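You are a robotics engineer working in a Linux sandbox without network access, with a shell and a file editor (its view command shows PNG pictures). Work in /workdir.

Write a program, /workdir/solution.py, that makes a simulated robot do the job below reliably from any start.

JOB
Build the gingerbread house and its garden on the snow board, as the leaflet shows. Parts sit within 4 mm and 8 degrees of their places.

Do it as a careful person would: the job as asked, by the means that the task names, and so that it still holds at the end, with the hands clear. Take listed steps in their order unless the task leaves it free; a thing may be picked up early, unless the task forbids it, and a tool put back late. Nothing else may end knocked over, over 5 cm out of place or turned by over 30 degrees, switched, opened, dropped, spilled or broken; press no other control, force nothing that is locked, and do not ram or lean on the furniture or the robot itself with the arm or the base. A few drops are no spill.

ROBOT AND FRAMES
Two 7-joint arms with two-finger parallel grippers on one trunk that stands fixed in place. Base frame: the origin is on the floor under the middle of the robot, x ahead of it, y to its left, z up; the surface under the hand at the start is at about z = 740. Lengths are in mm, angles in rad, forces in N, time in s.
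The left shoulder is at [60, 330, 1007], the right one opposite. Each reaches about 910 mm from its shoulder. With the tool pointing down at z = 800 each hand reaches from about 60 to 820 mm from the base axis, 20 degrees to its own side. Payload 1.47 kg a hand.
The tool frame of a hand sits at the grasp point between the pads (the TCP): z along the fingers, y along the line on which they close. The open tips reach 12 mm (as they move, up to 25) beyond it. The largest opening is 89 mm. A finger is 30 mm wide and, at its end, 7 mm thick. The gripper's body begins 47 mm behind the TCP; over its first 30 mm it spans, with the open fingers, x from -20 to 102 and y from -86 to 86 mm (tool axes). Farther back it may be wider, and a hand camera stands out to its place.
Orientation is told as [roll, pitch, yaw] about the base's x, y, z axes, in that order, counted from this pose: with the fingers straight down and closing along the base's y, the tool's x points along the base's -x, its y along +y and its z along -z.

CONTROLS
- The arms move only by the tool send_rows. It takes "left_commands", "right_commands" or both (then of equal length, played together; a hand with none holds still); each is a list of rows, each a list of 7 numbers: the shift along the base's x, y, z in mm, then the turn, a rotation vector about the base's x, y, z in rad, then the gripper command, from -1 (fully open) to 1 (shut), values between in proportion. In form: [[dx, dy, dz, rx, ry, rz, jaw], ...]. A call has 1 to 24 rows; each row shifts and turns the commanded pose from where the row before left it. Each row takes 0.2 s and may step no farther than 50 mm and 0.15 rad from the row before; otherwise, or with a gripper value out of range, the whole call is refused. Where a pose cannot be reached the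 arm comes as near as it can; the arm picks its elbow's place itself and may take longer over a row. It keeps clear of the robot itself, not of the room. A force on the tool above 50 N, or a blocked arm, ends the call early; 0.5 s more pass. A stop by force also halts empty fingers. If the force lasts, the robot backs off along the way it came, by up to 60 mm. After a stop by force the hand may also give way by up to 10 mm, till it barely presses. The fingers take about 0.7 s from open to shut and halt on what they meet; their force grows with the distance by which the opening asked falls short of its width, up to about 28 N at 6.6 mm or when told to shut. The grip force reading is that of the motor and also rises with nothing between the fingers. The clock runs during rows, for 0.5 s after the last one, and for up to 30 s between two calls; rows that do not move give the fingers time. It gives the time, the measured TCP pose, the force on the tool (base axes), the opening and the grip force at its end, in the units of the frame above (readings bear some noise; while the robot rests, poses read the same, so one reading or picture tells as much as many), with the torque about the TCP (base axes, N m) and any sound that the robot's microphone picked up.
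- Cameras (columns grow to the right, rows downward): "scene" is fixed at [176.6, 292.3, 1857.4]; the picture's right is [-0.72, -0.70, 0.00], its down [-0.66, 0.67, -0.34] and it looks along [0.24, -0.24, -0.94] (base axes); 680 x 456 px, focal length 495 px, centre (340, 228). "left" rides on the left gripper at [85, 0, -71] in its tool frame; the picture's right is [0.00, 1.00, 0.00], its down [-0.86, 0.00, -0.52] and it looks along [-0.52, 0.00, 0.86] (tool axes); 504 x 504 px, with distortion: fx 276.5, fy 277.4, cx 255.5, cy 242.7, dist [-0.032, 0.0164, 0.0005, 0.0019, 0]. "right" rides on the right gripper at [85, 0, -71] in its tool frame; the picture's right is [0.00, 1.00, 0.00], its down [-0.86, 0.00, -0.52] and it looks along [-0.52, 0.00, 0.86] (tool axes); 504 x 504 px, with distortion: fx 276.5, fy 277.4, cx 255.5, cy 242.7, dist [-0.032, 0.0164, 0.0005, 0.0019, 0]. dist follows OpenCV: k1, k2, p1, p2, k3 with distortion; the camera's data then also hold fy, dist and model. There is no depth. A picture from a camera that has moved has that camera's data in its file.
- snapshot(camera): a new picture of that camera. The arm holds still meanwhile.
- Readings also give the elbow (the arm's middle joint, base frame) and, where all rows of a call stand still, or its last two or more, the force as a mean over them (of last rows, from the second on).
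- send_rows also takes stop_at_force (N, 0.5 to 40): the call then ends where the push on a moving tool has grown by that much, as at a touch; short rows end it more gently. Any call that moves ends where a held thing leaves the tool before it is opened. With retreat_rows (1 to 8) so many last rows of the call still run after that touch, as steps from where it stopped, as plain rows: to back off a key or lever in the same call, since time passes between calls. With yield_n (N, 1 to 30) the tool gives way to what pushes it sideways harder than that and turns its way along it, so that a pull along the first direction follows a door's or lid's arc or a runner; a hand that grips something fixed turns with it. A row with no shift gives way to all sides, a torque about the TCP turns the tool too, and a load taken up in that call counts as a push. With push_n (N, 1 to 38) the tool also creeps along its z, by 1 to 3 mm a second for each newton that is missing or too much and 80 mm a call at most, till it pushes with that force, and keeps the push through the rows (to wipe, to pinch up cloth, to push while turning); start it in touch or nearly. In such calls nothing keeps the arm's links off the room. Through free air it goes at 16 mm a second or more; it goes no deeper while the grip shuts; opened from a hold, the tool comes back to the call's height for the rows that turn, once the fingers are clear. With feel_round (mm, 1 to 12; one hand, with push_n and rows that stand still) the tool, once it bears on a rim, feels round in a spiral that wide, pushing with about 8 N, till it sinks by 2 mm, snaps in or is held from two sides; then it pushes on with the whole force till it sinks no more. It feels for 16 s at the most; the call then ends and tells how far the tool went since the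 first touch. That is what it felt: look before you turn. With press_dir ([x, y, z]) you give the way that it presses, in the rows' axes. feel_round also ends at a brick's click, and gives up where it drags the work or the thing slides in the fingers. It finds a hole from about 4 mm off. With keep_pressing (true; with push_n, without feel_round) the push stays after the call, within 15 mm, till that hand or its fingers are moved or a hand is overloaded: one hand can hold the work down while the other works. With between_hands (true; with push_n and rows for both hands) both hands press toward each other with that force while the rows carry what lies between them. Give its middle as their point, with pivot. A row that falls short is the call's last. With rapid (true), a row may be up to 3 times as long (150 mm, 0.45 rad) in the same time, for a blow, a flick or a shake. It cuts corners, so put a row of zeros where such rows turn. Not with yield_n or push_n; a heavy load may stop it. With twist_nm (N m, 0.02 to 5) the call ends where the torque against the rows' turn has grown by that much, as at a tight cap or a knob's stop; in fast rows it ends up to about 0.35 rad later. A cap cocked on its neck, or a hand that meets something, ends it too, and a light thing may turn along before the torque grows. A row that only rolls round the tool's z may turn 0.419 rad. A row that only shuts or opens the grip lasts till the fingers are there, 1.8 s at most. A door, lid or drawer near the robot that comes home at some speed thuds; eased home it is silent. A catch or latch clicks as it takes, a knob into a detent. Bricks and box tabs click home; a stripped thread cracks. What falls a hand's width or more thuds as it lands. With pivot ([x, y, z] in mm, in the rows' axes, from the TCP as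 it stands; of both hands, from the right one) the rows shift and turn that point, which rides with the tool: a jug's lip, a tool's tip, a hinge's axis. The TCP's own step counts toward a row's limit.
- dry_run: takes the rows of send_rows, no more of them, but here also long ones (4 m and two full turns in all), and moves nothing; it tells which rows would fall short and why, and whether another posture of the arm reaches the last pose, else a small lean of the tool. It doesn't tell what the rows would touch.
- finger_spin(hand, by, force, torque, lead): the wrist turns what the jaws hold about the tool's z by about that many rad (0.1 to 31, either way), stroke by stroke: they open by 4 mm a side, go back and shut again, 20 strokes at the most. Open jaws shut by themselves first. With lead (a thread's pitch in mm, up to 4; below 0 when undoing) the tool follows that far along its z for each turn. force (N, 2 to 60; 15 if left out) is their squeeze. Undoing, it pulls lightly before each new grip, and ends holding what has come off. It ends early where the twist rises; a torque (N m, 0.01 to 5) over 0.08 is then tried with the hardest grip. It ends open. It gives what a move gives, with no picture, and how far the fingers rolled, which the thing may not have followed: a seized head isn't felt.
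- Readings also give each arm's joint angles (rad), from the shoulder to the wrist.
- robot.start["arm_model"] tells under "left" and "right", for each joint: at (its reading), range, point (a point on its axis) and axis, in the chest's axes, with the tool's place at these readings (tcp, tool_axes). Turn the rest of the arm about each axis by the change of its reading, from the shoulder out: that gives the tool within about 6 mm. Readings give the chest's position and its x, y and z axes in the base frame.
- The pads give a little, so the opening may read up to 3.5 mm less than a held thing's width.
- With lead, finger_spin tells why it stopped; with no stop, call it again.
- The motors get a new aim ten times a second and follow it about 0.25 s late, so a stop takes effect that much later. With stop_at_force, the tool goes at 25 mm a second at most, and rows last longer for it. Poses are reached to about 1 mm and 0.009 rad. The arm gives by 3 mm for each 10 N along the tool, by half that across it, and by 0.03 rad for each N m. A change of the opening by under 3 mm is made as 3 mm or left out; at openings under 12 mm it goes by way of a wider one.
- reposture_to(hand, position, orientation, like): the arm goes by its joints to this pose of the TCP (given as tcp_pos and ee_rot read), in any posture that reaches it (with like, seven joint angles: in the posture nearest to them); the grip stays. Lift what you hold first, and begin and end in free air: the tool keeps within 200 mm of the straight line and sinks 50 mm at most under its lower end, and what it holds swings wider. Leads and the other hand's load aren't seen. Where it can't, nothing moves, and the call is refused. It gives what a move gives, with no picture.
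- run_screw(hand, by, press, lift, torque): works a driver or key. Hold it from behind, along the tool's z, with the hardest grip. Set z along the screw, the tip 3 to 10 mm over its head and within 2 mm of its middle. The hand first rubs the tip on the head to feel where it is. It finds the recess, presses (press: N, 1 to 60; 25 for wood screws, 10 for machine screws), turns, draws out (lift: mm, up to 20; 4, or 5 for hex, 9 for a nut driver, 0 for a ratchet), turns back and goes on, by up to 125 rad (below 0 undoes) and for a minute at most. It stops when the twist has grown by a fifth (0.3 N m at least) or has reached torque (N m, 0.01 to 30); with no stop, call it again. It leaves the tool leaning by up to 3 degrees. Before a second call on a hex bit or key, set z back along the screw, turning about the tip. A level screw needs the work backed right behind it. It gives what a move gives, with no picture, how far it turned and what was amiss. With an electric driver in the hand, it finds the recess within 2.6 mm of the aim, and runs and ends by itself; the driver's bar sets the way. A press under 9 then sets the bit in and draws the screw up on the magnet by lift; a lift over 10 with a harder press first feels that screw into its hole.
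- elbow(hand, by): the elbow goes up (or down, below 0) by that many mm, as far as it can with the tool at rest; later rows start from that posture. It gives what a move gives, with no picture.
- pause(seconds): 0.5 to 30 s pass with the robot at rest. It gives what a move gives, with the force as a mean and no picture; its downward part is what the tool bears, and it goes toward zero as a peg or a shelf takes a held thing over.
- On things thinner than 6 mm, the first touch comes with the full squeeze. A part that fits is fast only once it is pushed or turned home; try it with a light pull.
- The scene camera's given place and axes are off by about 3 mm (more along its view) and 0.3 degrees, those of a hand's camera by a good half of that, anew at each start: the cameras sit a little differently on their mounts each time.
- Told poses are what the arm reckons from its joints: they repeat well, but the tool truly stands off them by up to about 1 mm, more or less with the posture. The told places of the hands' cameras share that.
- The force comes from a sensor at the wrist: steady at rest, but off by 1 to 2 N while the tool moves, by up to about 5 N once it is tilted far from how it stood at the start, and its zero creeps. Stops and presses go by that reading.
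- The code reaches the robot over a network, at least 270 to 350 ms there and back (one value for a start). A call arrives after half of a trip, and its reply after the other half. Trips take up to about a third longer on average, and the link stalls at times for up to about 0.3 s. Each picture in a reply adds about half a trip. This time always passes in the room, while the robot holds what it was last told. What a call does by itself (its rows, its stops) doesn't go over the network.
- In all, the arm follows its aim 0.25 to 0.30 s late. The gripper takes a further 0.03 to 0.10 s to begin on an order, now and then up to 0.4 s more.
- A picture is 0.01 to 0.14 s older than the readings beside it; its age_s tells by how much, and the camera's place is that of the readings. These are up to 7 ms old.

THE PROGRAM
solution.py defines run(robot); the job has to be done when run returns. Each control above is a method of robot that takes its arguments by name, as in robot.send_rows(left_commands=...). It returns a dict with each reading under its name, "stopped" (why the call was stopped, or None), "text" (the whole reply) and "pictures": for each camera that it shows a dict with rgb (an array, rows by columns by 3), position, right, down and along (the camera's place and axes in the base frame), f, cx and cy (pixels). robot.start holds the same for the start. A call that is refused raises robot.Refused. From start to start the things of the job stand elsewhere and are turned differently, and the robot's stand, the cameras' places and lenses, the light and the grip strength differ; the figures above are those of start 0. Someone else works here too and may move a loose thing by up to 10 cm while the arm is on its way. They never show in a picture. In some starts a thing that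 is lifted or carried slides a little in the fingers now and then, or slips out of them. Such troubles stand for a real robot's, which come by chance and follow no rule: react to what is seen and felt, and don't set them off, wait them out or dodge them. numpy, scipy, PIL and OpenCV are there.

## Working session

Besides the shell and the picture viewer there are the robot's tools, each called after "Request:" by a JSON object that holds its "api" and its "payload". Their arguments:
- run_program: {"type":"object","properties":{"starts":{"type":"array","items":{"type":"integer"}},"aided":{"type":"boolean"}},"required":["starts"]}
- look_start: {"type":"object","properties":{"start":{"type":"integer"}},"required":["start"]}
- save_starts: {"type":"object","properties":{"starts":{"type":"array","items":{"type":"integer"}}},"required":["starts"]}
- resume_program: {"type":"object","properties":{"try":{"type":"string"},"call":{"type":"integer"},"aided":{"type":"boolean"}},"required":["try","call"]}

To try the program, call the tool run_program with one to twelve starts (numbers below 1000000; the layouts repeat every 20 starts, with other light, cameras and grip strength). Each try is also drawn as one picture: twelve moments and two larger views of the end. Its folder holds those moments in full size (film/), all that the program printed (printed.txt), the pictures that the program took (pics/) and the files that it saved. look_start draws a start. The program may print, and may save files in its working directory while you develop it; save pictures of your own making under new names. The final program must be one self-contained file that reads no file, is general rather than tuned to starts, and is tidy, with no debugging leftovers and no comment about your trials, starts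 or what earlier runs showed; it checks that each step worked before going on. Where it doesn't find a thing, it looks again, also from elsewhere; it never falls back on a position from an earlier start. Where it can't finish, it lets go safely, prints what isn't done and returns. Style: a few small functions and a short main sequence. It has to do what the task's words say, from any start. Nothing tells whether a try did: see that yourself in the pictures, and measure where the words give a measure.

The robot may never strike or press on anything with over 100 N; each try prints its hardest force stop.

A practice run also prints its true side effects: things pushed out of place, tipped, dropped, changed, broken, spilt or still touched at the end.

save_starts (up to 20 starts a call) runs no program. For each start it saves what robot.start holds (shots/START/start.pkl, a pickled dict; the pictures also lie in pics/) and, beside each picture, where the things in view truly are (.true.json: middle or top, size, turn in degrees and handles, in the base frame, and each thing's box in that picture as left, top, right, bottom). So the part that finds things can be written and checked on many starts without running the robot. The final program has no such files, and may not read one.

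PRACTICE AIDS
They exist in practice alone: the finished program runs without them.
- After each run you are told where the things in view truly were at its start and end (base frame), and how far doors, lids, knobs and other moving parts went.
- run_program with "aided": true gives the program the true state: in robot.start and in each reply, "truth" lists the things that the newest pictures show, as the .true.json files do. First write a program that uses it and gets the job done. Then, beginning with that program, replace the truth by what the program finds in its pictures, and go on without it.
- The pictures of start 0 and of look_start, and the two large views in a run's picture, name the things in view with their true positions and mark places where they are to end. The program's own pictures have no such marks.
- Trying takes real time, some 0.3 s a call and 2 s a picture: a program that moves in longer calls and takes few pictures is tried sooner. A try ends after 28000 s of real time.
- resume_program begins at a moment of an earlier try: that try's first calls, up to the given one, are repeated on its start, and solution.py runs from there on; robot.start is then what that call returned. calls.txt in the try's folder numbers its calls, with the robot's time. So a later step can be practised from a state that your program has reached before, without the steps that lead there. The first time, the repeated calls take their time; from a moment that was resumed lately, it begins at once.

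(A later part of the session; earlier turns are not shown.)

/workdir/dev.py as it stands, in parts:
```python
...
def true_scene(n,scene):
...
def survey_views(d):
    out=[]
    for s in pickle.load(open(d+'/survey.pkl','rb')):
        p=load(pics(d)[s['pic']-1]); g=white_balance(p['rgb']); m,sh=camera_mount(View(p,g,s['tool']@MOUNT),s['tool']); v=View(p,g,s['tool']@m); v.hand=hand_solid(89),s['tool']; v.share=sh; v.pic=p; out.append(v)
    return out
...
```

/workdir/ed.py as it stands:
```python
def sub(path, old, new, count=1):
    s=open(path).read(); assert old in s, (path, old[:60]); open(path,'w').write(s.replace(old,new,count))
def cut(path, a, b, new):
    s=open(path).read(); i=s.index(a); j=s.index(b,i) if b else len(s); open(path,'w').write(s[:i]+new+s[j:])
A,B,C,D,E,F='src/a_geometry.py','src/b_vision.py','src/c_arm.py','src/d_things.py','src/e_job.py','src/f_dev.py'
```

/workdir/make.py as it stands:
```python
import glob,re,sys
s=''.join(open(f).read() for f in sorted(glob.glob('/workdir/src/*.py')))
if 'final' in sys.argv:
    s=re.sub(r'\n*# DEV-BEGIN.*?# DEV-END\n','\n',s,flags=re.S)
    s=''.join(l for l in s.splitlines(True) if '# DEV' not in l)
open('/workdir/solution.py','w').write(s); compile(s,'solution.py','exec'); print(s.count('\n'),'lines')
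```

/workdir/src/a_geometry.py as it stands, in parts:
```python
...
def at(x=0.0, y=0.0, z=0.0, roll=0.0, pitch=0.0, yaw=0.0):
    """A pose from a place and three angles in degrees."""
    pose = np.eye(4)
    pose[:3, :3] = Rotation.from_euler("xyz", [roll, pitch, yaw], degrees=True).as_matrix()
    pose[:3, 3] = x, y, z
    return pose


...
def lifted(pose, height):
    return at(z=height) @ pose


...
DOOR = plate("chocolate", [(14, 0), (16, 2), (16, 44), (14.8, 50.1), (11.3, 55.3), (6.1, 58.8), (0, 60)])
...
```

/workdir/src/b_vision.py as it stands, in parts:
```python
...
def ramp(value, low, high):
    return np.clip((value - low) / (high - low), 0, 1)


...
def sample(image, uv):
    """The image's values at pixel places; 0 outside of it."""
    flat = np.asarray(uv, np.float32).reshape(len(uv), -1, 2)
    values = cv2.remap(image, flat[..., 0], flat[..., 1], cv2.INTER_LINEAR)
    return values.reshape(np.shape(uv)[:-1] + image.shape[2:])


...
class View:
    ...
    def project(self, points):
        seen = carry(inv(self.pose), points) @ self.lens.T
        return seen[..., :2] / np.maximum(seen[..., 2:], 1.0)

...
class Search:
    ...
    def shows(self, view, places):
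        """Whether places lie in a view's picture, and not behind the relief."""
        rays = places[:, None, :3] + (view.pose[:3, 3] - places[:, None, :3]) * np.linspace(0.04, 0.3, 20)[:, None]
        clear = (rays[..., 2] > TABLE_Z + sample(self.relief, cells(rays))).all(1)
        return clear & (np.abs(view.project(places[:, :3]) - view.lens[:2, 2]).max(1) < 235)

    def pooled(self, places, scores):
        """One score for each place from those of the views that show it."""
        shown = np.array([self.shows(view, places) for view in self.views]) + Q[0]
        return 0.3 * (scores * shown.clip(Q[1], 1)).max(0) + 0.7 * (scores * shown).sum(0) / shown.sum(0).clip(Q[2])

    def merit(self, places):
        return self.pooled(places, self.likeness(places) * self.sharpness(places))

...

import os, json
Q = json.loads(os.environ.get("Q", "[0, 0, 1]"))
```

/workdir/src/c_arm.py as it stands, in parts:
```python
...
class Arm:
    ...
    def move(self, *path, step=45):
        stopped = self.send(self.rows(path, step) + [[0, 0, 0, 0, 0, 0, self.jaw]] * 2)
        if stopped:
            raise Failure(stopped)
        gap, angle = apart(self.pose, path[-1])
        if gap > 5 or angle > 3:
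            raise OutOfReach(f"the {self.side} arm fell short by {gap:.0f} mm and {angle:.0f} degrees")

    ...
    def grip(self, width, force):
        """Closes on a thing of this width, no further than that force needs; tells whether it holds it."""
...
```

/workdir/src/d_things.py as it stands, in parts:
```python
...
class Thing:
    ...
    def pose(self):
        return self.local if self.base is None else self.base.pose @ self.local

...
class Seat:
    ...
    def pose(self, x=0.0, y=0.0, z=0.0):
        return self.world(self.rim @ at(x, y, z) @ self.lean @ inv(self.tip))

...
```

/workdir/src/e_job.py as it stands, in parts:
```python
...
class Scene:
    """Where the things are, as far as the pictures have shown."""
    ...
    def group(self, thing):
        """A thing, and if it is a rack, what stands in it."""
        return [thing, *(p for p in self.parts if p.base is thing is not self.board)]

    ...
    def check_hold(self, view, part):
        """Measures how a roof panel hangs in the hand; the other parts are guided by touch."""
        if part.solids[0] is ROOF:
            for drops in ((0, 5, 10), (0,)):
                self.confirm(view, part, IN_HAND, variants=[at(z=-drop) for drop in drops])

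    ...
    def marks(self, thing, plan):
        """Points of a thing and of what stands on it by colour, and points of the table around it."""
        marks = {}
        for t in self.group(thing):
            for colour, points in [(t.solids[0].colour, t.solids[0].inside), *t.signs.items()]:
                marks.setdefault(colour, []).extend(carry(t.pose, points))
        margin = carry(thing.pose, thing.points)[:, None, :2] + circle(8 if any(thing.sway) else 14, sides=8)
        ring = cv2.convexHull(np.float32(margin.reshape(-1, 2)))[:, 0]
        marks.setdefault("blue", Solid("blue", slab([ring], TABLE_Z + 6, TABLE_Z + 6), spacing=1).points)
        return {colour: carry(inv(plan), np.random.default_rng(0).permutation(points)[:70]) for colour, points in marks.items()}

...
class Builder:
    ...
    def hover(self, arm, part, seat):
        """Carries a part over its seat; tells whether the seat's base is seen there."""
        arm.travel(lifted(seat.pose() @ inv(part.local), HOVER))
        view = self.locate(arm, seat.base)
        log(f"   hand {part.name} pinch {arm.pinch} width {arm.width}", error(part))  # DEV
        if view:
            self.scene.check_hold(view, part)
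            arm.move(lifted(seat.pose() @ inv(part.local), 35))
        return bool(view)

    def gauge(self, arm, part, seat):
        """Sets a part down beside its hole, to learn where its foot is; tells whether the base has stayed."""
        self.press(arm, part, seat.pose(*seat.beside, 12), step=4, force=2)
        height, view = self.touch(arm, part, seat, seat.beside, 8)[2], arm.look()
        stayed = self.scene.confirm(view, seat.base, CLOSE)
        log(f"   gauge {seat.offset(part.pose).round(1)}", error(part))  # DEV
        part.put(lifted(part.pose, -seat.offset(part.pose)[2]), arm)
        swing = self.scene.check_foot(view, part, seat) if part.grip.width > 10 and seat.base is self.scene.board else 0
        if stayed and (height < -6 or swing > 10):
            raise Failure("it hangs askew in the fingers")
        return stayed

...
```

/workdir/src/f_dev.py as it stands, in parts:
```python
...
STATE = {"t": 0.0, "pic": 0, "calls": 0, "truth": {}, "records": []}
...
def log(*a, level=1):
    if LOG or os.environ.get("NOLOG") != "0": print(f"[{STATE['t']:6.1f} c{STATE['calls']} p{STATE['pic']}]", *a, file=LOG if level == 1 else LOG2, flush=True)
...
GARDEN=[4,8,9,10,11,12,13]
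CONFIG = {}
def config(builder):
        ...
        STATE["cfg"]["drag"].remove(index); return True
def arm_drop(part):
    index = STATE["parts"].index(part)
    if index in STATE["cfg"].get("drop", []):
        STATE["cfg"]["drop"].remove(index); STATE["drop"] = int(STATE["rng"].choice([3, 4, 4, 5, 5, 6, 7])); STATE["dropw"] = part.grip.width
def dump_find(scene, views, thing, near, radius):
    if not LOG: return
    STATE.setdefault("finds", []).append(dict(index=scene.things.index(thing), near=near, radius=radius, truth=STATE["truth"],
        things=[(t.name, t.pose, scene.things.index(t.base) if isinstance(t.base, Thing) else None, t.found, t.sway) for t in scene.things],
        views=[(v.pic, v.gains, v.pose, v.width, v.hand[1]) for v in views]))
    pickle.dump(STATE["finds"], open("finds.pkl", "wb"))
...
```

```bash
cd /workdir && python3 - <<'E'
from ed import *
cut(B,'    def pooled(self, places, scores):','    def merit(self, places):','''    def pooled(self, places, scores):
        """One score for each place, mostly from the views that show it."""
        weights = np.array([np.where(self.shows(view, places), 1, 0.1) for view in self.views])
        return 0.3 * (scores * weights).max(0) + 0.7 * np.average(scores, 0, weights)

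''')
cut(B,'\nimport os, json',None,'')
sub(E,'seat.pose(*seat.beside, 12), step=4, force=2)','seat.pose(*seat.beside, 16), step=4, force=2)')
E
tail -5 src/b_vision.py; export OMP_NUM_THREADS=1; cat t6.py | head -40; (python3 t27.py > tmp/t27.txt 2>&1 &); python3 t6.py q 100 101 102 103 104 105 106 107 108 109 2>&1 | tail -30; sleep 30; tail -15 tmp/t27.txt
```

```text
            return [(place, 1.0) for place in likely]
        scales = np.geomspace(1, 0.03, 16)
        settled = self.climb(likely, self.lowness, [0, 0, 0, *(8 * self.sway), 0], scales)
        return [*((place, 1.0) for place in self.climb(settled, self.resting_merit, [size, size, 0, 0, 0, 10], scales)),
                *((place, 1.2) for place in likely)]
from dev import *
import dev
quiet=len(sys.argv)<2 or sys.argv[1]=='q'
scores=[]
def lg(*a,level=1):
    if a[0].startswith('   found'): scores.append(a[0].split()[-1])
    if not quiet: print(*a)
dev.log=lg
for n in (map(int,[a for a in sys.argv[1:] if a!='q']) if len(sys.argv)>1 else range(100,110)):
    vs=survey_views(f'runs/012_start{n}'); sc=Scene(); tr=Scene(); true_scene(n,tr); t=time.process_time(); out=[]
    for th,tt in zip(sc.things,tr.things):
        if not th.found:
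            ok=sc.find(vs,th,(520,0),650)
            cands=[q for q in tr.things if q.name==tt.name]
            d=min((apart(th.pose,q.pose) for q in cands))
            out.append(f"{th.name[:4]} {'' if ok else 'MISS '}"+(f"{d[0]:.0f}/{d[1]:.0f}" if th.name not in('leaflet','candy stick') else str(vec(th.pose)[[0,1,5]].round()))+' '+scores[-1])
    print(n,' | '.join(out),f'{time.process_time()-t:.0f}s',flush=True)
100 snow 1/0 0.77 | wall 3/1 0.33 | gard MISS 521/90 0.12 | leaf [ 703. -106.  -92.] 0.41 | roof 1/0 0.58 | roof 2/1 0.43 | cand [591. 169.  71.] 0.49 | red  1/2 0.55 | yell 2/3 0.74 27s
101 snow 2/0 0.83 | wall 2/0 0.49 | gard 2/0 0.24 | leaf [ 750. -184.  -85.] 0.48 | roof 1/0 0.65 | roof 2/0 0.59 | cand [610. -91. 112.] 0.39 | red  2/4 0.55 | yell 4/11 0.43 27s
102 snow 1/0 0.84 | wall 2/0 0.43 | gard 2/1 0.17 | leaf [ 694. -155. -101.] 0.45 | roof 1/0 0.67 | roof 2/0 0.41 | cand [585.  78.  96.] 0.43 | red  1/4 0.58 | yell 3/6 0.51 26s
103 snow 1/1 0.81 | wall 1/0 0.44 | gard 0/0 0.28 | leaf [ 807. -173.  -79.] 0.44 | roof 1/0 0.59 | roof 1/0 0.57 | cand [704.  75. 119.] 0.40 | red  2/4 0.75 | yell 1/5 0.63 28s
104 snow 2/0 0.75 | wall 1/1 0.39 | gard 1/1 0.28 | leaf [753. -80. -98.] 0.38 | roof 1/0 0.59 | roof 2/0 0.51 | cand [650.  81. 106.] 0.45 | red  1/3 0.84 | yell 1/3 0.83 26s
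105 snow 2/0 0.80 | wall 3/0 0.51 | gard 1/0 0.35 | leaf [ 731. -139.  -97.] 0.38 | roof 1/0 0.59 | roof 1/0 0.50 | cand [640. 136. 107.] 0.45 | red  1/3 0.83 | yell 1/2 0.59 26s
106 snow 4/0 0.79 | wall 2/0 0.48 | gard 2/0 0.29 | leaf [ 726. -207.  -90.] 0.59 | roof 2/0 0.63 | roof 2/0 0.54 | cand [673. -60. 100.] 0.43 | red  2/3 0.72 | yell MISS 820/95 0.14 27s
107 snow 4/0 0.84 | wall 2/0 0.50 | gard 2/0 0.33 | leaf [ 648. -130.  -91.] 0.40 | roof 2/0 0.64 | roof 2/0 0.59 | cand [605.   7.  89.] 0.47 | red  2/4 0.77 | yell 3/2 0.62 27s
108 snow 2/0 0.73 | wall 1/1 0.36 | gard 3/0 0.34 | leaf [ 766.  -38. -101.] 0.35 | roof 2/0 0.60 | roof 1/0 0.39 | cand [624. 219. 103.] 0.42 | red  2/3 0.78 | yell 2/23 0.75 24s
109 snow 1/0 0.80 | wall 4/0 0.54 | gard 2/0 0.35 | leaf [ 847. -120.  -85.] 0.34 | roof 3/0 0.60 | roof 2/1 0.57 | cand [725.  43. -58.] 0.36 | red  1/3 0.67 | yell 3/3 0.48 23s
 1 BAD door        v2 s 0.25 right 0.24 err  8.7 tilt 113/ 90  4s
22 BAD gable       v3 s 0.10 right 0.00 err 216.0 tilt  90/ 21  6s
32 BAD lower tree  v3 s 0.30 right 0.00 err  6.3 tilt  19/ 18  7s
35 BAD upper tree  v3 s 0.39 right 0.38 err  4.3 tilt 108/114  5s
37 BAD upper tree  v3 s 0.38 right 0.38 err  6.8 tilt  48/ 42  5s
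61 BAD door        v3 s 0.21 right 0.00 err 16.0 tilt  48/ 64  5s
68 BAD door        v3 s 0.13 right 0.04 err 69.4 tilt  90/  0  5s
60 of 67 scores [0.17, 0.18, 0.21, 0.21, 0.22, 0.22, 0.22, 0.23] time 5.9
```

```bash
cd /workdir && export OMP_NUM_THREADS=1; cat dev.py | head -30; python3 t6.py 100 2>&1 | grep -i "garden\|yellow" | head -30; diff tmp/src_bak1/b_vision.py src/b_vision.py; diff old/src_023/b_vision.py tmp/src_bak1/b_vision.py
```

```text
import glob,json,os,pickle,sys,time
os.environ['NOLOG']='1'
import numpy as np, cv2
exec(compile(''.join(open(f).read() for f in sorted(glob.glob('/workdir/src/*.py'))),'/workdir/solution.py','exec'))
from geo import load,save
def tile(ims,cols,out='/workdir/tmp/a.png'):
    ims=list(ims)
    while len(ims)%cols: ims.append(ims[0]*0)
    save(out,np.vstack([np.hstack(ims[i:i+cols]) for i in range(0,len(ims),cols)]))
class Fake:
    def __init__(s,n): s.start=pickle.load(open(f'/workdir/shots/{n%20}/start.pkl','rb'))
def layout(n):
    th={}
    for c in ['scene','left','right']:
        for t in json.load(open(f'/workdir/shots/{n%20}/pics/000_{c}.true.json'))['things']: th[(t['name'],tuple(t['centre']))]=t
    by={}
    for (k,c),t in sorted(th.items()): by.setdefault(k,[]).append(t)
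    return by
def true_scene(n,scene):
    L=layout(n); b=L['snow board'][0]; scene.board.local=at(*b['centre'][:2],760,yaw=b['yaw'])
    def rack(name,names,local):
        ts=[t for k in names for t in L.get(k,[])]
        t=ts[0]; c=np.mean([t['centre'] for t in ts],0); return at(*c[:2],758,yaw=t['yaw'])@at(*(-np.array(local)))
    scene.things[1].local=rack('w',['gable wall'],(0,38)); scene.things[2].local=rack('g',['chocolate door panel'],(-55,-20))
    for p,t in zip([p for p in scene.parts if p.name=='roof panel'],L['roof panel']): p.local=at(*t['centre'][:2],740,yaw=t['yaw'])
    for p in scene.parts:
        if 'lolli' in p.name:
            t=L[p.name][0]; p.local=at(*t['centre'][:2],751,yaw=t['yaw']-90)@at(x=16,pitch=78)
        if p.name=='candy stick': p.local=at(b['centre'][0]+175,b['centre'][1]+70,758,yaw=71+n*40)
    scene.things[3].local=at(b['centre'][0]+290,b['centre'][1]-200,740,yaw=-90)
   find garden rack None [ 484.1 -190.7  758.6   -0.     0.1  -90.3] like [0.42 0.36] sharp [1.] shares [0.76 0.8 ] -> 0.12 
   find garden rack None [ 504.3 -181.2  758.1    0.     0.   -73. ] like [0.33 0.32] sharp [1.] shares [0.3  0.27] -> 0.03 
   find garden rack None [ 464.7 -178.8  758.1    0.    -0.  -111.8] like [0.29 0.23] sharp [1.] shares [0.29 0.33] -> 0.02 
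   find garden rack None [ 520.3 -171.5  757.9    0.     0.   -49.5] like [0.25 0.33] sharp [1.] shares [0.25 0.17] -> 0.02 
   find garden rack None [ 889.  -561.4  758.    -0.     0.  -122.6] like [0.32 0.02] sharp [1.] shares [0.37 0.  ] -> 0.04 
   find garden rack None [ 464.1 -170.1  759.2    0.1    0.1   -0.7] like [0.15 0.14] sharp [1.] shares [0.2  0.38] -> 0.01 
   find garden rack None [ 486.2 -190.5  758.8    0.     0.1   89.6] like [0.12 0.1 ] sharp [1.] shares [0.43 0.41] -> 0.01 
   find garden rack None [ 465.7 -193.3  758.5   -0.     0.1 -179.4] like [0.16 0.11] sharp [1.] shares [0.25 0.3 ] -> 0.01 
   found garden rack None [ 484.1 -190.7  758.6   -0.     0.1  -90.3] 0.12 
   find yellow lollipop None [ 253.7   62.3  749.4   -0.    79.6 -110. ] like [0.81 0.94] sharp [1.] shares [0.88 0.94] -> 0.73 true: -
   find yellow lollipop None [ 253.7   62.2  749.4   -0.    79.7 -110.1] like [0.81 0.94] sharp [1.] shares [0.88 0.94] -> 0.74 true: -
   find yellow lollipop None [ 253.6   62.3  749.4   -0.    79.7 -110.3] like [0.8  0.93] sharp [1.] shares [0.87 0.94] -> 0.73 true: -
   find yellow lollipop None [ 253.6   62.2  749.4   -0.    79.7 -110.3] like [0.8  0.93] sharp [1.] shares [0.87 0.93] -> 0.73 true: -
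   find yellow lollipop None [257.9  72.7 783.2  -0.  -12.   75.1] like [0.19 0.78] sharp [1.] shares [0.53 0.7 ] -> 0.40 true: -
   find yellow lollipop None [ 253.8   62.4  750.1   -0.    78.5 -110. ] like [0.8  0.94] sharp [1.] shares [0.92 0.94] -> 0.62 true: -
   find yellow lollipop None [ 254.8   65.5  765.2    0.    56.2 -110.1] like [0.57 0.93] sharp [1.] shares [0.57 0.95] -> 0.65 true: -
   find yellow lollipop None [ 254.6   64.4  778.1    0.    30.3 -109.2] like [0.39 0.88] sharp [1.] shares [0.67 0.85] -> 0.52 true: -
   find yellow lollipop None [ 254.3   64.   750.8 -180.    44.5   69.5] like [0.33 0.85] sharp [1.] shares [0.53 0.83] -> 0.46 true: -
   find yellow lollipop None [257.8  73.  783.2  -0.  -12.   74.2] like [0.19 0.78] sharp [1.] shares [0.51 0.72] -> 0.34 true: -
   find yellow lollipop None [253.5  62.4 749.4  -0.   79.7 -18.5] like [0.19 0.3 ] sharp [1.] shares [0.97 0.64] -> 0.06 true: -
   find yellow lollipop None [253.7  62.2 749.4  -0.   79.7  68.6] like [0.29 0.36] sharp [1.] shares [0.95 0.39] -> 0.05 true: -
   find yellow lollipop None [253.5  62.5 749.6  -0.   79.7 161.6] like [0.28 0.33] sharp [1.] shares [0.28 0.4 ] -> 0.04 true: -
   found yellow lollipop None [ 253.7   62.2  749.4   -0.    79.7 -110.1] 0.74 true: -
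208c208
<     """How high things stand over the table."""
---
>     """How high things stand over the table; a room with walls all round counts as solid."""
213c213
<     return heights
---
>     return np.where(binary_fill_holes(heights > 60) & (heights < 60), np.float32(70), heights)
261a262,267
>     def shows(self, view, places):
>         """Whether places lie in a view's picture, and not behind the relief."""
>         rays = places[:, None, :3] + (view.pose[:3, 3] - places[:, None, :3]) * np.linspace(0.04, 0.3, 20)[:, None]
>         clear = (rays[..., 2] > TABLE_Z + sample(self.relief, cells(rays))).all(1)
>         return clear & (np.abs(view.project(places[:, :3]) - view.lens[:2, 2]).max(1) < 235)
> 
263,265c269,271
<         """One score for each place from those of the views, not all of which need show it."""
<         shown = np.array([np.abs(view.project(places[:, :3]) - view.lens[:2, 2]).max(1) < 235 for view in self.views])
<         return 0.3 * scores.max(0) + 0.7 * (scores * shown).sum(0) / shown.sum(0).clip(1)
---
>         """One score for each place, mostly from the views that show it."""
>         weights = np.array([np.where(self.shows(view, places), 1, 0.1) for view in self.views])
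>         return 0.3 * (scores * weights).max(0) + 0.7 * np.average(scores, 0, weights)
25c25
<     maps["chocolate"] = ramp(red, 0.12, 0.22) * ramp(value, 135, 105) * ramp(red + blue, -0.11, 0.0)
---
>     maps["chocolate"] = ramp(red, 0.12, 0.22) * ramp(value / np.maximum(55, 140 + 270 * blue), 1.2, 0.9) * ramp(red + blue, -0.2, -0.05)
```

```bash
cd /workdir && export OMP_NUM_THREADS=1; cat > t37.py <<'E'
from dev import *
import dev
for n in range(100,110):
    vs=survey_views(f'runs/012_start{n}'); sc=Scene(); true_scene(n,sc)
    rack=sc.things[2]; rack.found=True
    out=[]
    for v in vs:
        smooth = cv2.GaussianBlur(v.rgb, (0, 0), 0.7) + 6
        red, blue = (np.log(smooth[..., i] / smooth[..., 1]) for i in (0, 2)); value=smooth.max(2)
        old=(ramp(red, 0.12, 0.22) * ramp(value, 135, 105) * ramp(red + blue, -0.11, 0.0)).astype(np.float32)
        m=sc.marks(rack,at())
        uv=v.project(m['chocolate'])
        out.append(' '.join(f"{c[:4]} {sample(v.maps[c],v.project(p)).mean():.2f}" for c,p in m.items())+f" old {sample(old,uv).mean():.2f} val {np.median(sample(value,uv)):.0f} red {np.median(sample(red,uv)):.2f} blue {np.median(sample(blue,uv)):.2f}")
    print(n,' | '.join(out))
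E
python3 t37.py
```

```text
100 wood 0.84 choc 0.03 gree 0.74 blue 0.98 old 0.32 val 93 red 0.32 blue -0.42 | wood 0.80 choc 0.07 gree 0.39 blue 0.70 old 0.42 val 86 red 0.33 blue -0.39
101 wood 0.72 choc 0.18 gree 0.70 blue 0.93 old 0.30 val 78 red 0.37 blue -0.50 | wood 0.18 choc 0.00 gree 0.00 blue 0.40 old 0.00 val 0 red 0.00 blue 0.00
102 wood 0.69 choc 0.08 gree 0.74 blue 0.94 old 0.43 val 81 red 0.38 blue -0.42 | wood 0.67 choc 0.08 gree 0.00 blue 0.58 old 0.48 val 87 red 0.38 blue -0.40
103 wood 0.63 choc 0.30 gree 0.67 blue 0.82 old 0.31 val 63 red 0.41 blue -0.48 | wood 0.55 choc 0.36 gree 0.00 blue 0.46 old 0.46 val 61 red 0.40 blue -0.42
104 wood 0.74 choc 0.21 gree 0.71 blue 0.85 old 0.47 val 77 red 0.36 blue -0.39 | wood 0.71 choc 0.40 gree 0.47 blue 0.55 old 0.48 val 66 red 0.39 blue -0.40
105 wood 0.71 choc 0.47 gree 0.59 blue 0.94 old 0.49 val 61 red 0.33 blue -0.37 | wood 0.75 choc 0.34 gree 0.06 blue 0.61 old 0.56 val 77 red 0.34 blue -0.36
106 wood 0.76 choc 0.47 gree 0.70 blue 0.83 old 0.45 val 62 red 0.35 blue -0.41 | wood 0.03 choc 0.00 gree 0.00 blue 0.18 old 0.00 val 0 red 0.00 blue 0.00
107 wood 0.80 choc 0.26 gree 0.75 blue 0.98 old 0.64 val 76 red 0.33 blue -0.32 | wood 0.46 choc 0.24 gree 0.00 blue 0.45 old 0.30 val 19 red 0.10 blue -0.11
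108 wood 0.72 choc 0.50 gree 0.66 blue 0.91 old 0.46 val 54 red 0.37 blue -0.41 | wood 0.72 choc 0.48 gree 0.28 blue 0.59 old 0.41 val 65 red 0.32 blue -0.39
109 wood 0.62 choc 0.52 gree 0.61 blue 0.86 old 0.43 val 47 red 0.41 blue -0.48 | wood 0.58 choc 0.59 gree 0.00 blue 0.47 old 0.55 val 48 red 0.39 blue -0.38
```

```bash
cd /workdir && export OMP_NUM_THREADS=1; python3 - <<'E'
from ed import *
sub(E,'''        for t in self.group(thing):
            for colour, points in [''','''        for t in [t for t in self.group(thing) if t is thing or t.solids[0] is not DOOR]:
            for colour, points in [''')
sub(E,'"""Points of a thing and of what stands on it by colour, and points of the table around it."""','"""Points by colour of a thing, of the bright parts that stand in it, and of the table around it."""')
E
(python3 t6.py q 100 101 102 103 104 > tmp/o1.txt 2>&1 &); python3 t6.py q 105 106 107 108 109 2>&1 | tail -30; sleep 10; cat tmp/o1.txt; cat t22.py; cat t27.py
```

```text
105 snow 2/0 0.80 | wall 3/0 0.51 | gard 1/0 0.44 | leaf [ 731. -139.  -97.] 0.38 | roof 1/0 0.59 | roof 1/0 0.50 | cand [640. 136. 107.] 0.45 | red  1/3 0.83 | yell 1/2 0.59 24s
106 snow 4/0 0.79 | wall 2/0 0.48 | gard 2/0 0.38 | leaf [ 726. -207.  -90.] 0.59 | roof 2/0 0.63 | roof 2/0 0.54 | cand [673. -60. 100.] 0.43 | red  2/3 0.72 | yell MISS 820/95 0.13 24s
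107 snow 4/0 0.84 | wall 2/0 0.50 | gard 2/0 0.61 | leaf [ 648. -130.  -91.] 0.40 | roof 2/0 0.64 | roof 2/0 0.59 | cand [605.   7.  89.] 0.47 | red  2/4 0.77 | yell 3/2 0.62 25s
108 snow 2/0 0.73 | wall 1/1 0.36 | gard 3/0 0.39 | leaf [ 766.  -38. -101.] 0.35 | roof 2/0 0.60 | roof 1/0 0.39 | cand [624. 219. 103.] 0.42 | red  2/3 0.78 | yell 2/23 0.75 25s
109 snow 1/0 0.80 | wall 4/0 0.54 | gard 2/0 0.41 | leaf [ 847. -120.  -85.] 0.34 | roof 3/0 0.60 | roof 2/1 0.57 | cand [725.  43. -58.] 0.36 | red  1/3 0.67 | yell 3/3 0.48 25s
100 snow 1/0 0.77 | wall 3/1 0.33 | gard 1/0 0.45 | leaf [ 703. -106.  -92.] 0.41 | roof 1/0 0.58 | roof 2/1 0.43 | cand [591. 169.  71.] 0.49 | red  1/2 0.55 | yell 2/3 0.73 25s
101 snow 2/0 0.83 | wall 2/0 0.49 | gard 2/0 0.48 | leaf [ 750. -184.  -85.] 0.48 | roof 1/0 0.65 | roof 2/0 0.59 | cand [610. -91. 112.] 0.39 | red  2/4 0.55 | yell 4/11 0.43 25s
102 snow 1/0 0.84 | wall 2/0 0.43 | gard 2/1 0.49 | leaf [ 694. -155. -101.] 0.45 | roof 1/0 0.67 | roof 2/0 0.41 | cand [585.  78.  96.] 0.43 | red  1/4 0.58 | yell 3/6 0.51 25s
103 snow 1/1 0.81 | wall 1/0 0.44 | gard 0/0 0.44 | leaf [ 807. -173.  -79.] 0.44 | roof 1/0 0.59 | roof 1/0 0.57 | cand [704.  75. 119.] 0.40 | red  2/4 0.75 | yell 1/5 0.62 26s
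104 snow 2/0 0.75 | wall 1/1 0.39 | gard 1/1 0.43 | leaf [753. -80. -98.] 0.38 | roof 1/0 0.59 | roof 2/0 0.51 | cand [650.  81. 106.] 0.45 | red  1/3 0.84 | yell 1/3 0.83 24s
# replay finds of lost parts: python3 t22.py [v] run:index ... | run
from dev import *
import dev
verbose='v' in sys.argv; ims=[]
def lg(*a,level=1):
    if level==1 or verbose: print(*a)
dev.log=lg
def scene_of(d,f):
    sc=Scene()
    while len(sc.things)<len(f['things']): sc.things.append(Thing("candy stick's rest",[CANE_REST],at()))
    byname={}
    for t in sc.things: byname.setdefault(t.name,[]).append(t)
    order=[byname[n].pop(0) for n,*_ in f['things']]; sc.things=order
    for t,(n,pose,base,found,sway) in zip(order,f['things']):
        t.base=None; t.local=pose; t.found,t.sway=found,sway
    for t,(n,pose,base,found,sway) in zip(order,f['things']):
        if base is not None: t.put(pose,order[base])
    if len(sc.things)==20: sc.things.append(Thing('rest',[CANE_REST],level(sc.parts[7].pose,758))); sc.things[-1].found=sc.parts[7].base is None and sc.parts[7].found
    vs=[]
    for k,g,pose,w,tool in f['views']:
        v=View(load(pics(d)[k-1]),g,pose); v.hand=hand_solid(w),tool; v.pic,v.gains,v.width=k,g,w; vs.append(v)
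    STATE['truth']=f['truth']
    return sc,order[f['index']],vs
def draw(v,th,colour=(0,255,255),im=None,half=90):
    im=cv2.resize(v.rgb.astype(np.uint8),None,fx=2,fy=2,interpolation=cv2.INTER_CUBIC)
    for s in th.solids:
        for u in v.project(carry(th.pose,s.points)): cv2.circle(im,(int(u[0]*2+.5),int(u[1]*2+.5)),0,colour,-1)
    c=np.clip(v.project(th.middle),half,503-half).astype(int)*2
    return up(im[c[1]-2*half:c[1]+2*half,c[0]-2*half:c[0]+2*half])
if __name__=='__main__':
  for a in sys.argv[1:]:
    if a=='v': continue
    d,*ks=a.split(':'); d=glob.glob(f'runs/{d}*')[0]; F=pickle.load(open(d+'/finds.pkl','rb'))
    for k in map(int,ks) if ks else range(len(F)):
        f=F[k]
        if not ks and not (f['things'][f['index']][4][0]): continue
        sc,th,vs=scene_of(d,f); t=time.process_time(); print(d[5:],k,[v.pic for v in vs],end='')
        sc.find(vs,th,f['near'],f['radius'])
        if verbose: print(f'{time.process_time()-t:.0f}s')
        for v in vs:
            ims.append(draw(v,th)); cv2.putText(ims[-1],f'{d[-3:]}:{k}',(5,20),0,.6,(255,0,0),2)
  tile(ims,5 if len(ims)>8 else 4)
# finder benchmark: python3 t27.py [v] [case ...]
from t22 import *
import multiprocessing, io, contextlib
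cv2.setNumThreads(1)
dev.log=lambda *a,level=1: print(*a)
cases=pickle.load(open('tmp/cases.pkl','rb'))
def setup(i):
    d,k,t=cases[i]; f=pickle.load(open(d+'/finds.pkl','rb'))[k]
    if len(f['views'][0])<5: return None
    sc,th,vs=scene_of(d,f); return sc,th,vs,f,t
def one(i):
    sc,th,vs,f,t=setup(i); t0=time.process_time(); out=io.StringIO()
    with contextlib.redirect_stdout(out):
        ok=sc.find(vs,th,f['near'],f['radius'],[(sc.board,th.goals[0]),th.home] if len(vs)>1 else [])
    pts=th.points; mid=carry(th.pose,(pts.min(0)+pts.max(0))/2); w=carry(at(yaw=-t['yaw'])@th.pose,pts); w0=carry(th.pose,pts); errs=[np.linalg.norm(m-t['centre']) for m in (mid,carry(at(yaw=t['yaw']),(w.min(0)+w.max(0))/2),(w0.min(0)+w0.max(0))/2)]; err=errs[0]; tilt=np.degrees(np.arccos(th.pose[2,2]))
    text=out.getvalue(); score=text.split('found')[-1].split(']')[1].split()[0]
    import re
    hyp=[(float(m[0]),np.linalg.norm(np.array(m[1].split(),float)),abs(int(m[2])-int(m[3]))) for m in re.findall(r'-> (\S+) true: \[(.*?)\] yaw \S+ tilt (\d+)/(\d+)',text)]
    right=max([h[0] for h in hyp if h[1]<6.1 and h[2]<6],default=0)
    good=ok and err<6.1 and abs(tilt-t['tilt'])<5.5
    return i,good,f"{i:2d} {'ok ' if good else 'BAD'} {th.name:11s} v{len(vs)} s {score} right {right:.2f} err {err:4.1f} tilt {tilt:3.0f}/{t['tilt']:3d} {th.base.name if th.base else ''} {time.process_time()-t0:.0f}s",text,[draw(v,th,half=60 if len(vs)>1 else 120) for v in vs]
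if __name__=='__main__':
    ids=[int(a) for a in sys.argv[1:] if a.isdigit()] or [i for i in range(len(cases)) if i!=17 and len(pickle.load(open(cases[i][0]+'/finds.pkl','rb'))[cases[i][1]]['views'])>1]
    res=multiprocessing.Pool(2).map(one,ids,1); ims=[]
    for i,good,line,text,im in res:
        if verbose: print(text,end='')
        if not good or len(ids)<20: print(line)
        if not good or len(ids)<9:
            for m in (im+im+im)[:3]: ims.append(cv2.resize(m,(240,240))); cv2.putText(ims[-1],str(i),(5,20),0,.6,(255,0,0),2)
    print(sum(r[1] for r in res),'of',len(res),'scores',sorted(float(r[2].split(' s ')[1].split()[0]) for r in res if r[1])[:8],'time',np.mean([float(r[2].split()[-1][:-1]) for r in res]).round(1))
    if ims: tile(ims,6)
```

```bash
cd /workdir && python3 - <<'E'
from ed import *
sub(E,'''            self.scene.check_hold(view, part)
            arm.move(lifted(seat.pose()''','''            self.scene.check_hold(view, part)
            arm_drop(part, "drop2", [1, 2])  # DEV
            arm.move(lifted(seat.pose()''')
cut(F,'def arm_drop(part):','def dump_find','''def arm_drop(part, key="drop", rows=(3, 4, 4, 5, 5, 6, 7)):
    index = STATE["parts"].index(part)
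    if index in STATE["cfg"].get(key, []):
        STATE["cfg"][key].remove(index); STATE["drop"] = int(STATE["rng"].choice(rows)); STATE["dropw"] = part.grip.width
''')
sub(F,'CONFIG = {}','''H = list(range(8))
CONFIG = {0: dict(only=H[:4], drop2=[0, 1, 2, 3]), 1: dict(only=H[:4], drop2=[1, 2, 3]), 2: dict(only=H[:5], drop2=[0, 3, 4]),
          3: dict(only=H, drop2=[4, 5, 6, 7]), 4: dict(only=H, drop2=[2, 5, 6, 7]), 5: dict(only=H, drop2=[1, 4, 6, 7]), 6: dict(only=H, drop2=[3, 4, 5, 7]),
          7: dict(drop2=[8, 10, 12, 14]), 8: dict(drop2=[9, 11, 13, 15]), 9: dict(drop2=[8, 11, 13, 14]), 10: dict(drop2=[9, 10, 12, 15]), 11: dict(drop2=[10, 11, 14, 15])}''')
E
python3 make.py; mkdir -p old/src_024; cp src/*.py old/src_024/; cat lg.sh sm.sh ev.py
```

```text
1572 lines
#!/bin/bash
sed 's/  */ /g; s/\[ /[/g; s/ \]/]/g; s/-0\. /0 /g; s/ 0\. / 0 /g' $1/log.txt | cut -c1-${2:-170}
# short story of a run: sm.sh runs/X [width] [lines]
./lg.sh $1 ${2:-150} | grep -E "STOP|found|FAIL|plan|GIVE|TEXT|dry" | grep -v "FAIL transfer" | sed -n '10,$p' | awk '{k=$0; sub(/^\[[^]]*\] /,"",k); if(k!=p) print; p=k}' | sed 's/ goal \[/ →[/; s/send_rows //' | head -${3:-30}
# python3 ev.py RUN : true end errors in the true board frame (aided runs)
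import pickle,sys,glob,numpy as np,re,os
G=[('gable wall',0,68,815,0),('gable wall',0,-22,815,0),('side wall',43,23,790,90),('side wall',-43,23,790,90),('chocolate door panel',0,-35,778,0),('roof panel',44,23,856.5,90),('roof panel',-44,23,856.5,90),
 ('lower tree piece',-113,-22,775,0),('lower tree piece',113,-22,775,0),('upper tree piece',-113,-22,795,90),('upper tree piece',113,-22,795,90),('biscuit fence',-85,-82,770,0),('biscuit fence',85,-82,770,0),('red lollipop',-27,-80,775.5,None),('yellow lollipop',27,-80,775.5,None)]
for d in sorted(glob.glob(f'runs/{sys.argv[1]}*')):
    if not os.path.exists(d+'/end.pkl'): print(d,'no end'); continue
    T=pickle.load(open(d+'/end.pkl','rb')); b=[t for t in T if t['name']=='snow board'][0]; a=np.radians(b['yaw']); R=np.array([[np.cos(a),np.sin(a)],[-np.sin(a),np.cos(a)]])
    out=[];bad=0
    for n,x,y,z,yaw in G:
        c=[(np.r_[R@(np.array(t['centre'][:2])-b['centre'][:2])+[0,-2]-[x,y],t['centre'][2]-z],t) for t in T if t['name']==n]
        if not c: out.append(n[:5]+' ?'); continue
        e,t=min(c,key=lambda c:np.linalg.norm(c[0])); tilt=t['tilt']-(45 if 'roof' in n else 0); m=np.linalg.norm(e)
        if m>3 or abs(tilt)>5: out.append(f'{n[:7]}{x:+d} {e.round().astype(int).tolist()} tilt {tilt}'); bad+=m>4.5 or abs(tilt)>8
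    L=open(d+'/log.txt').read()
    print(d[5:],'OK ' if not bad else 'BAD',re.findall(r'\[ *([\d.]+) c',L)[-1],'s fails',L.count('FAIL'),'thuds',L.count('thud'),'|','; '.join(out))
```

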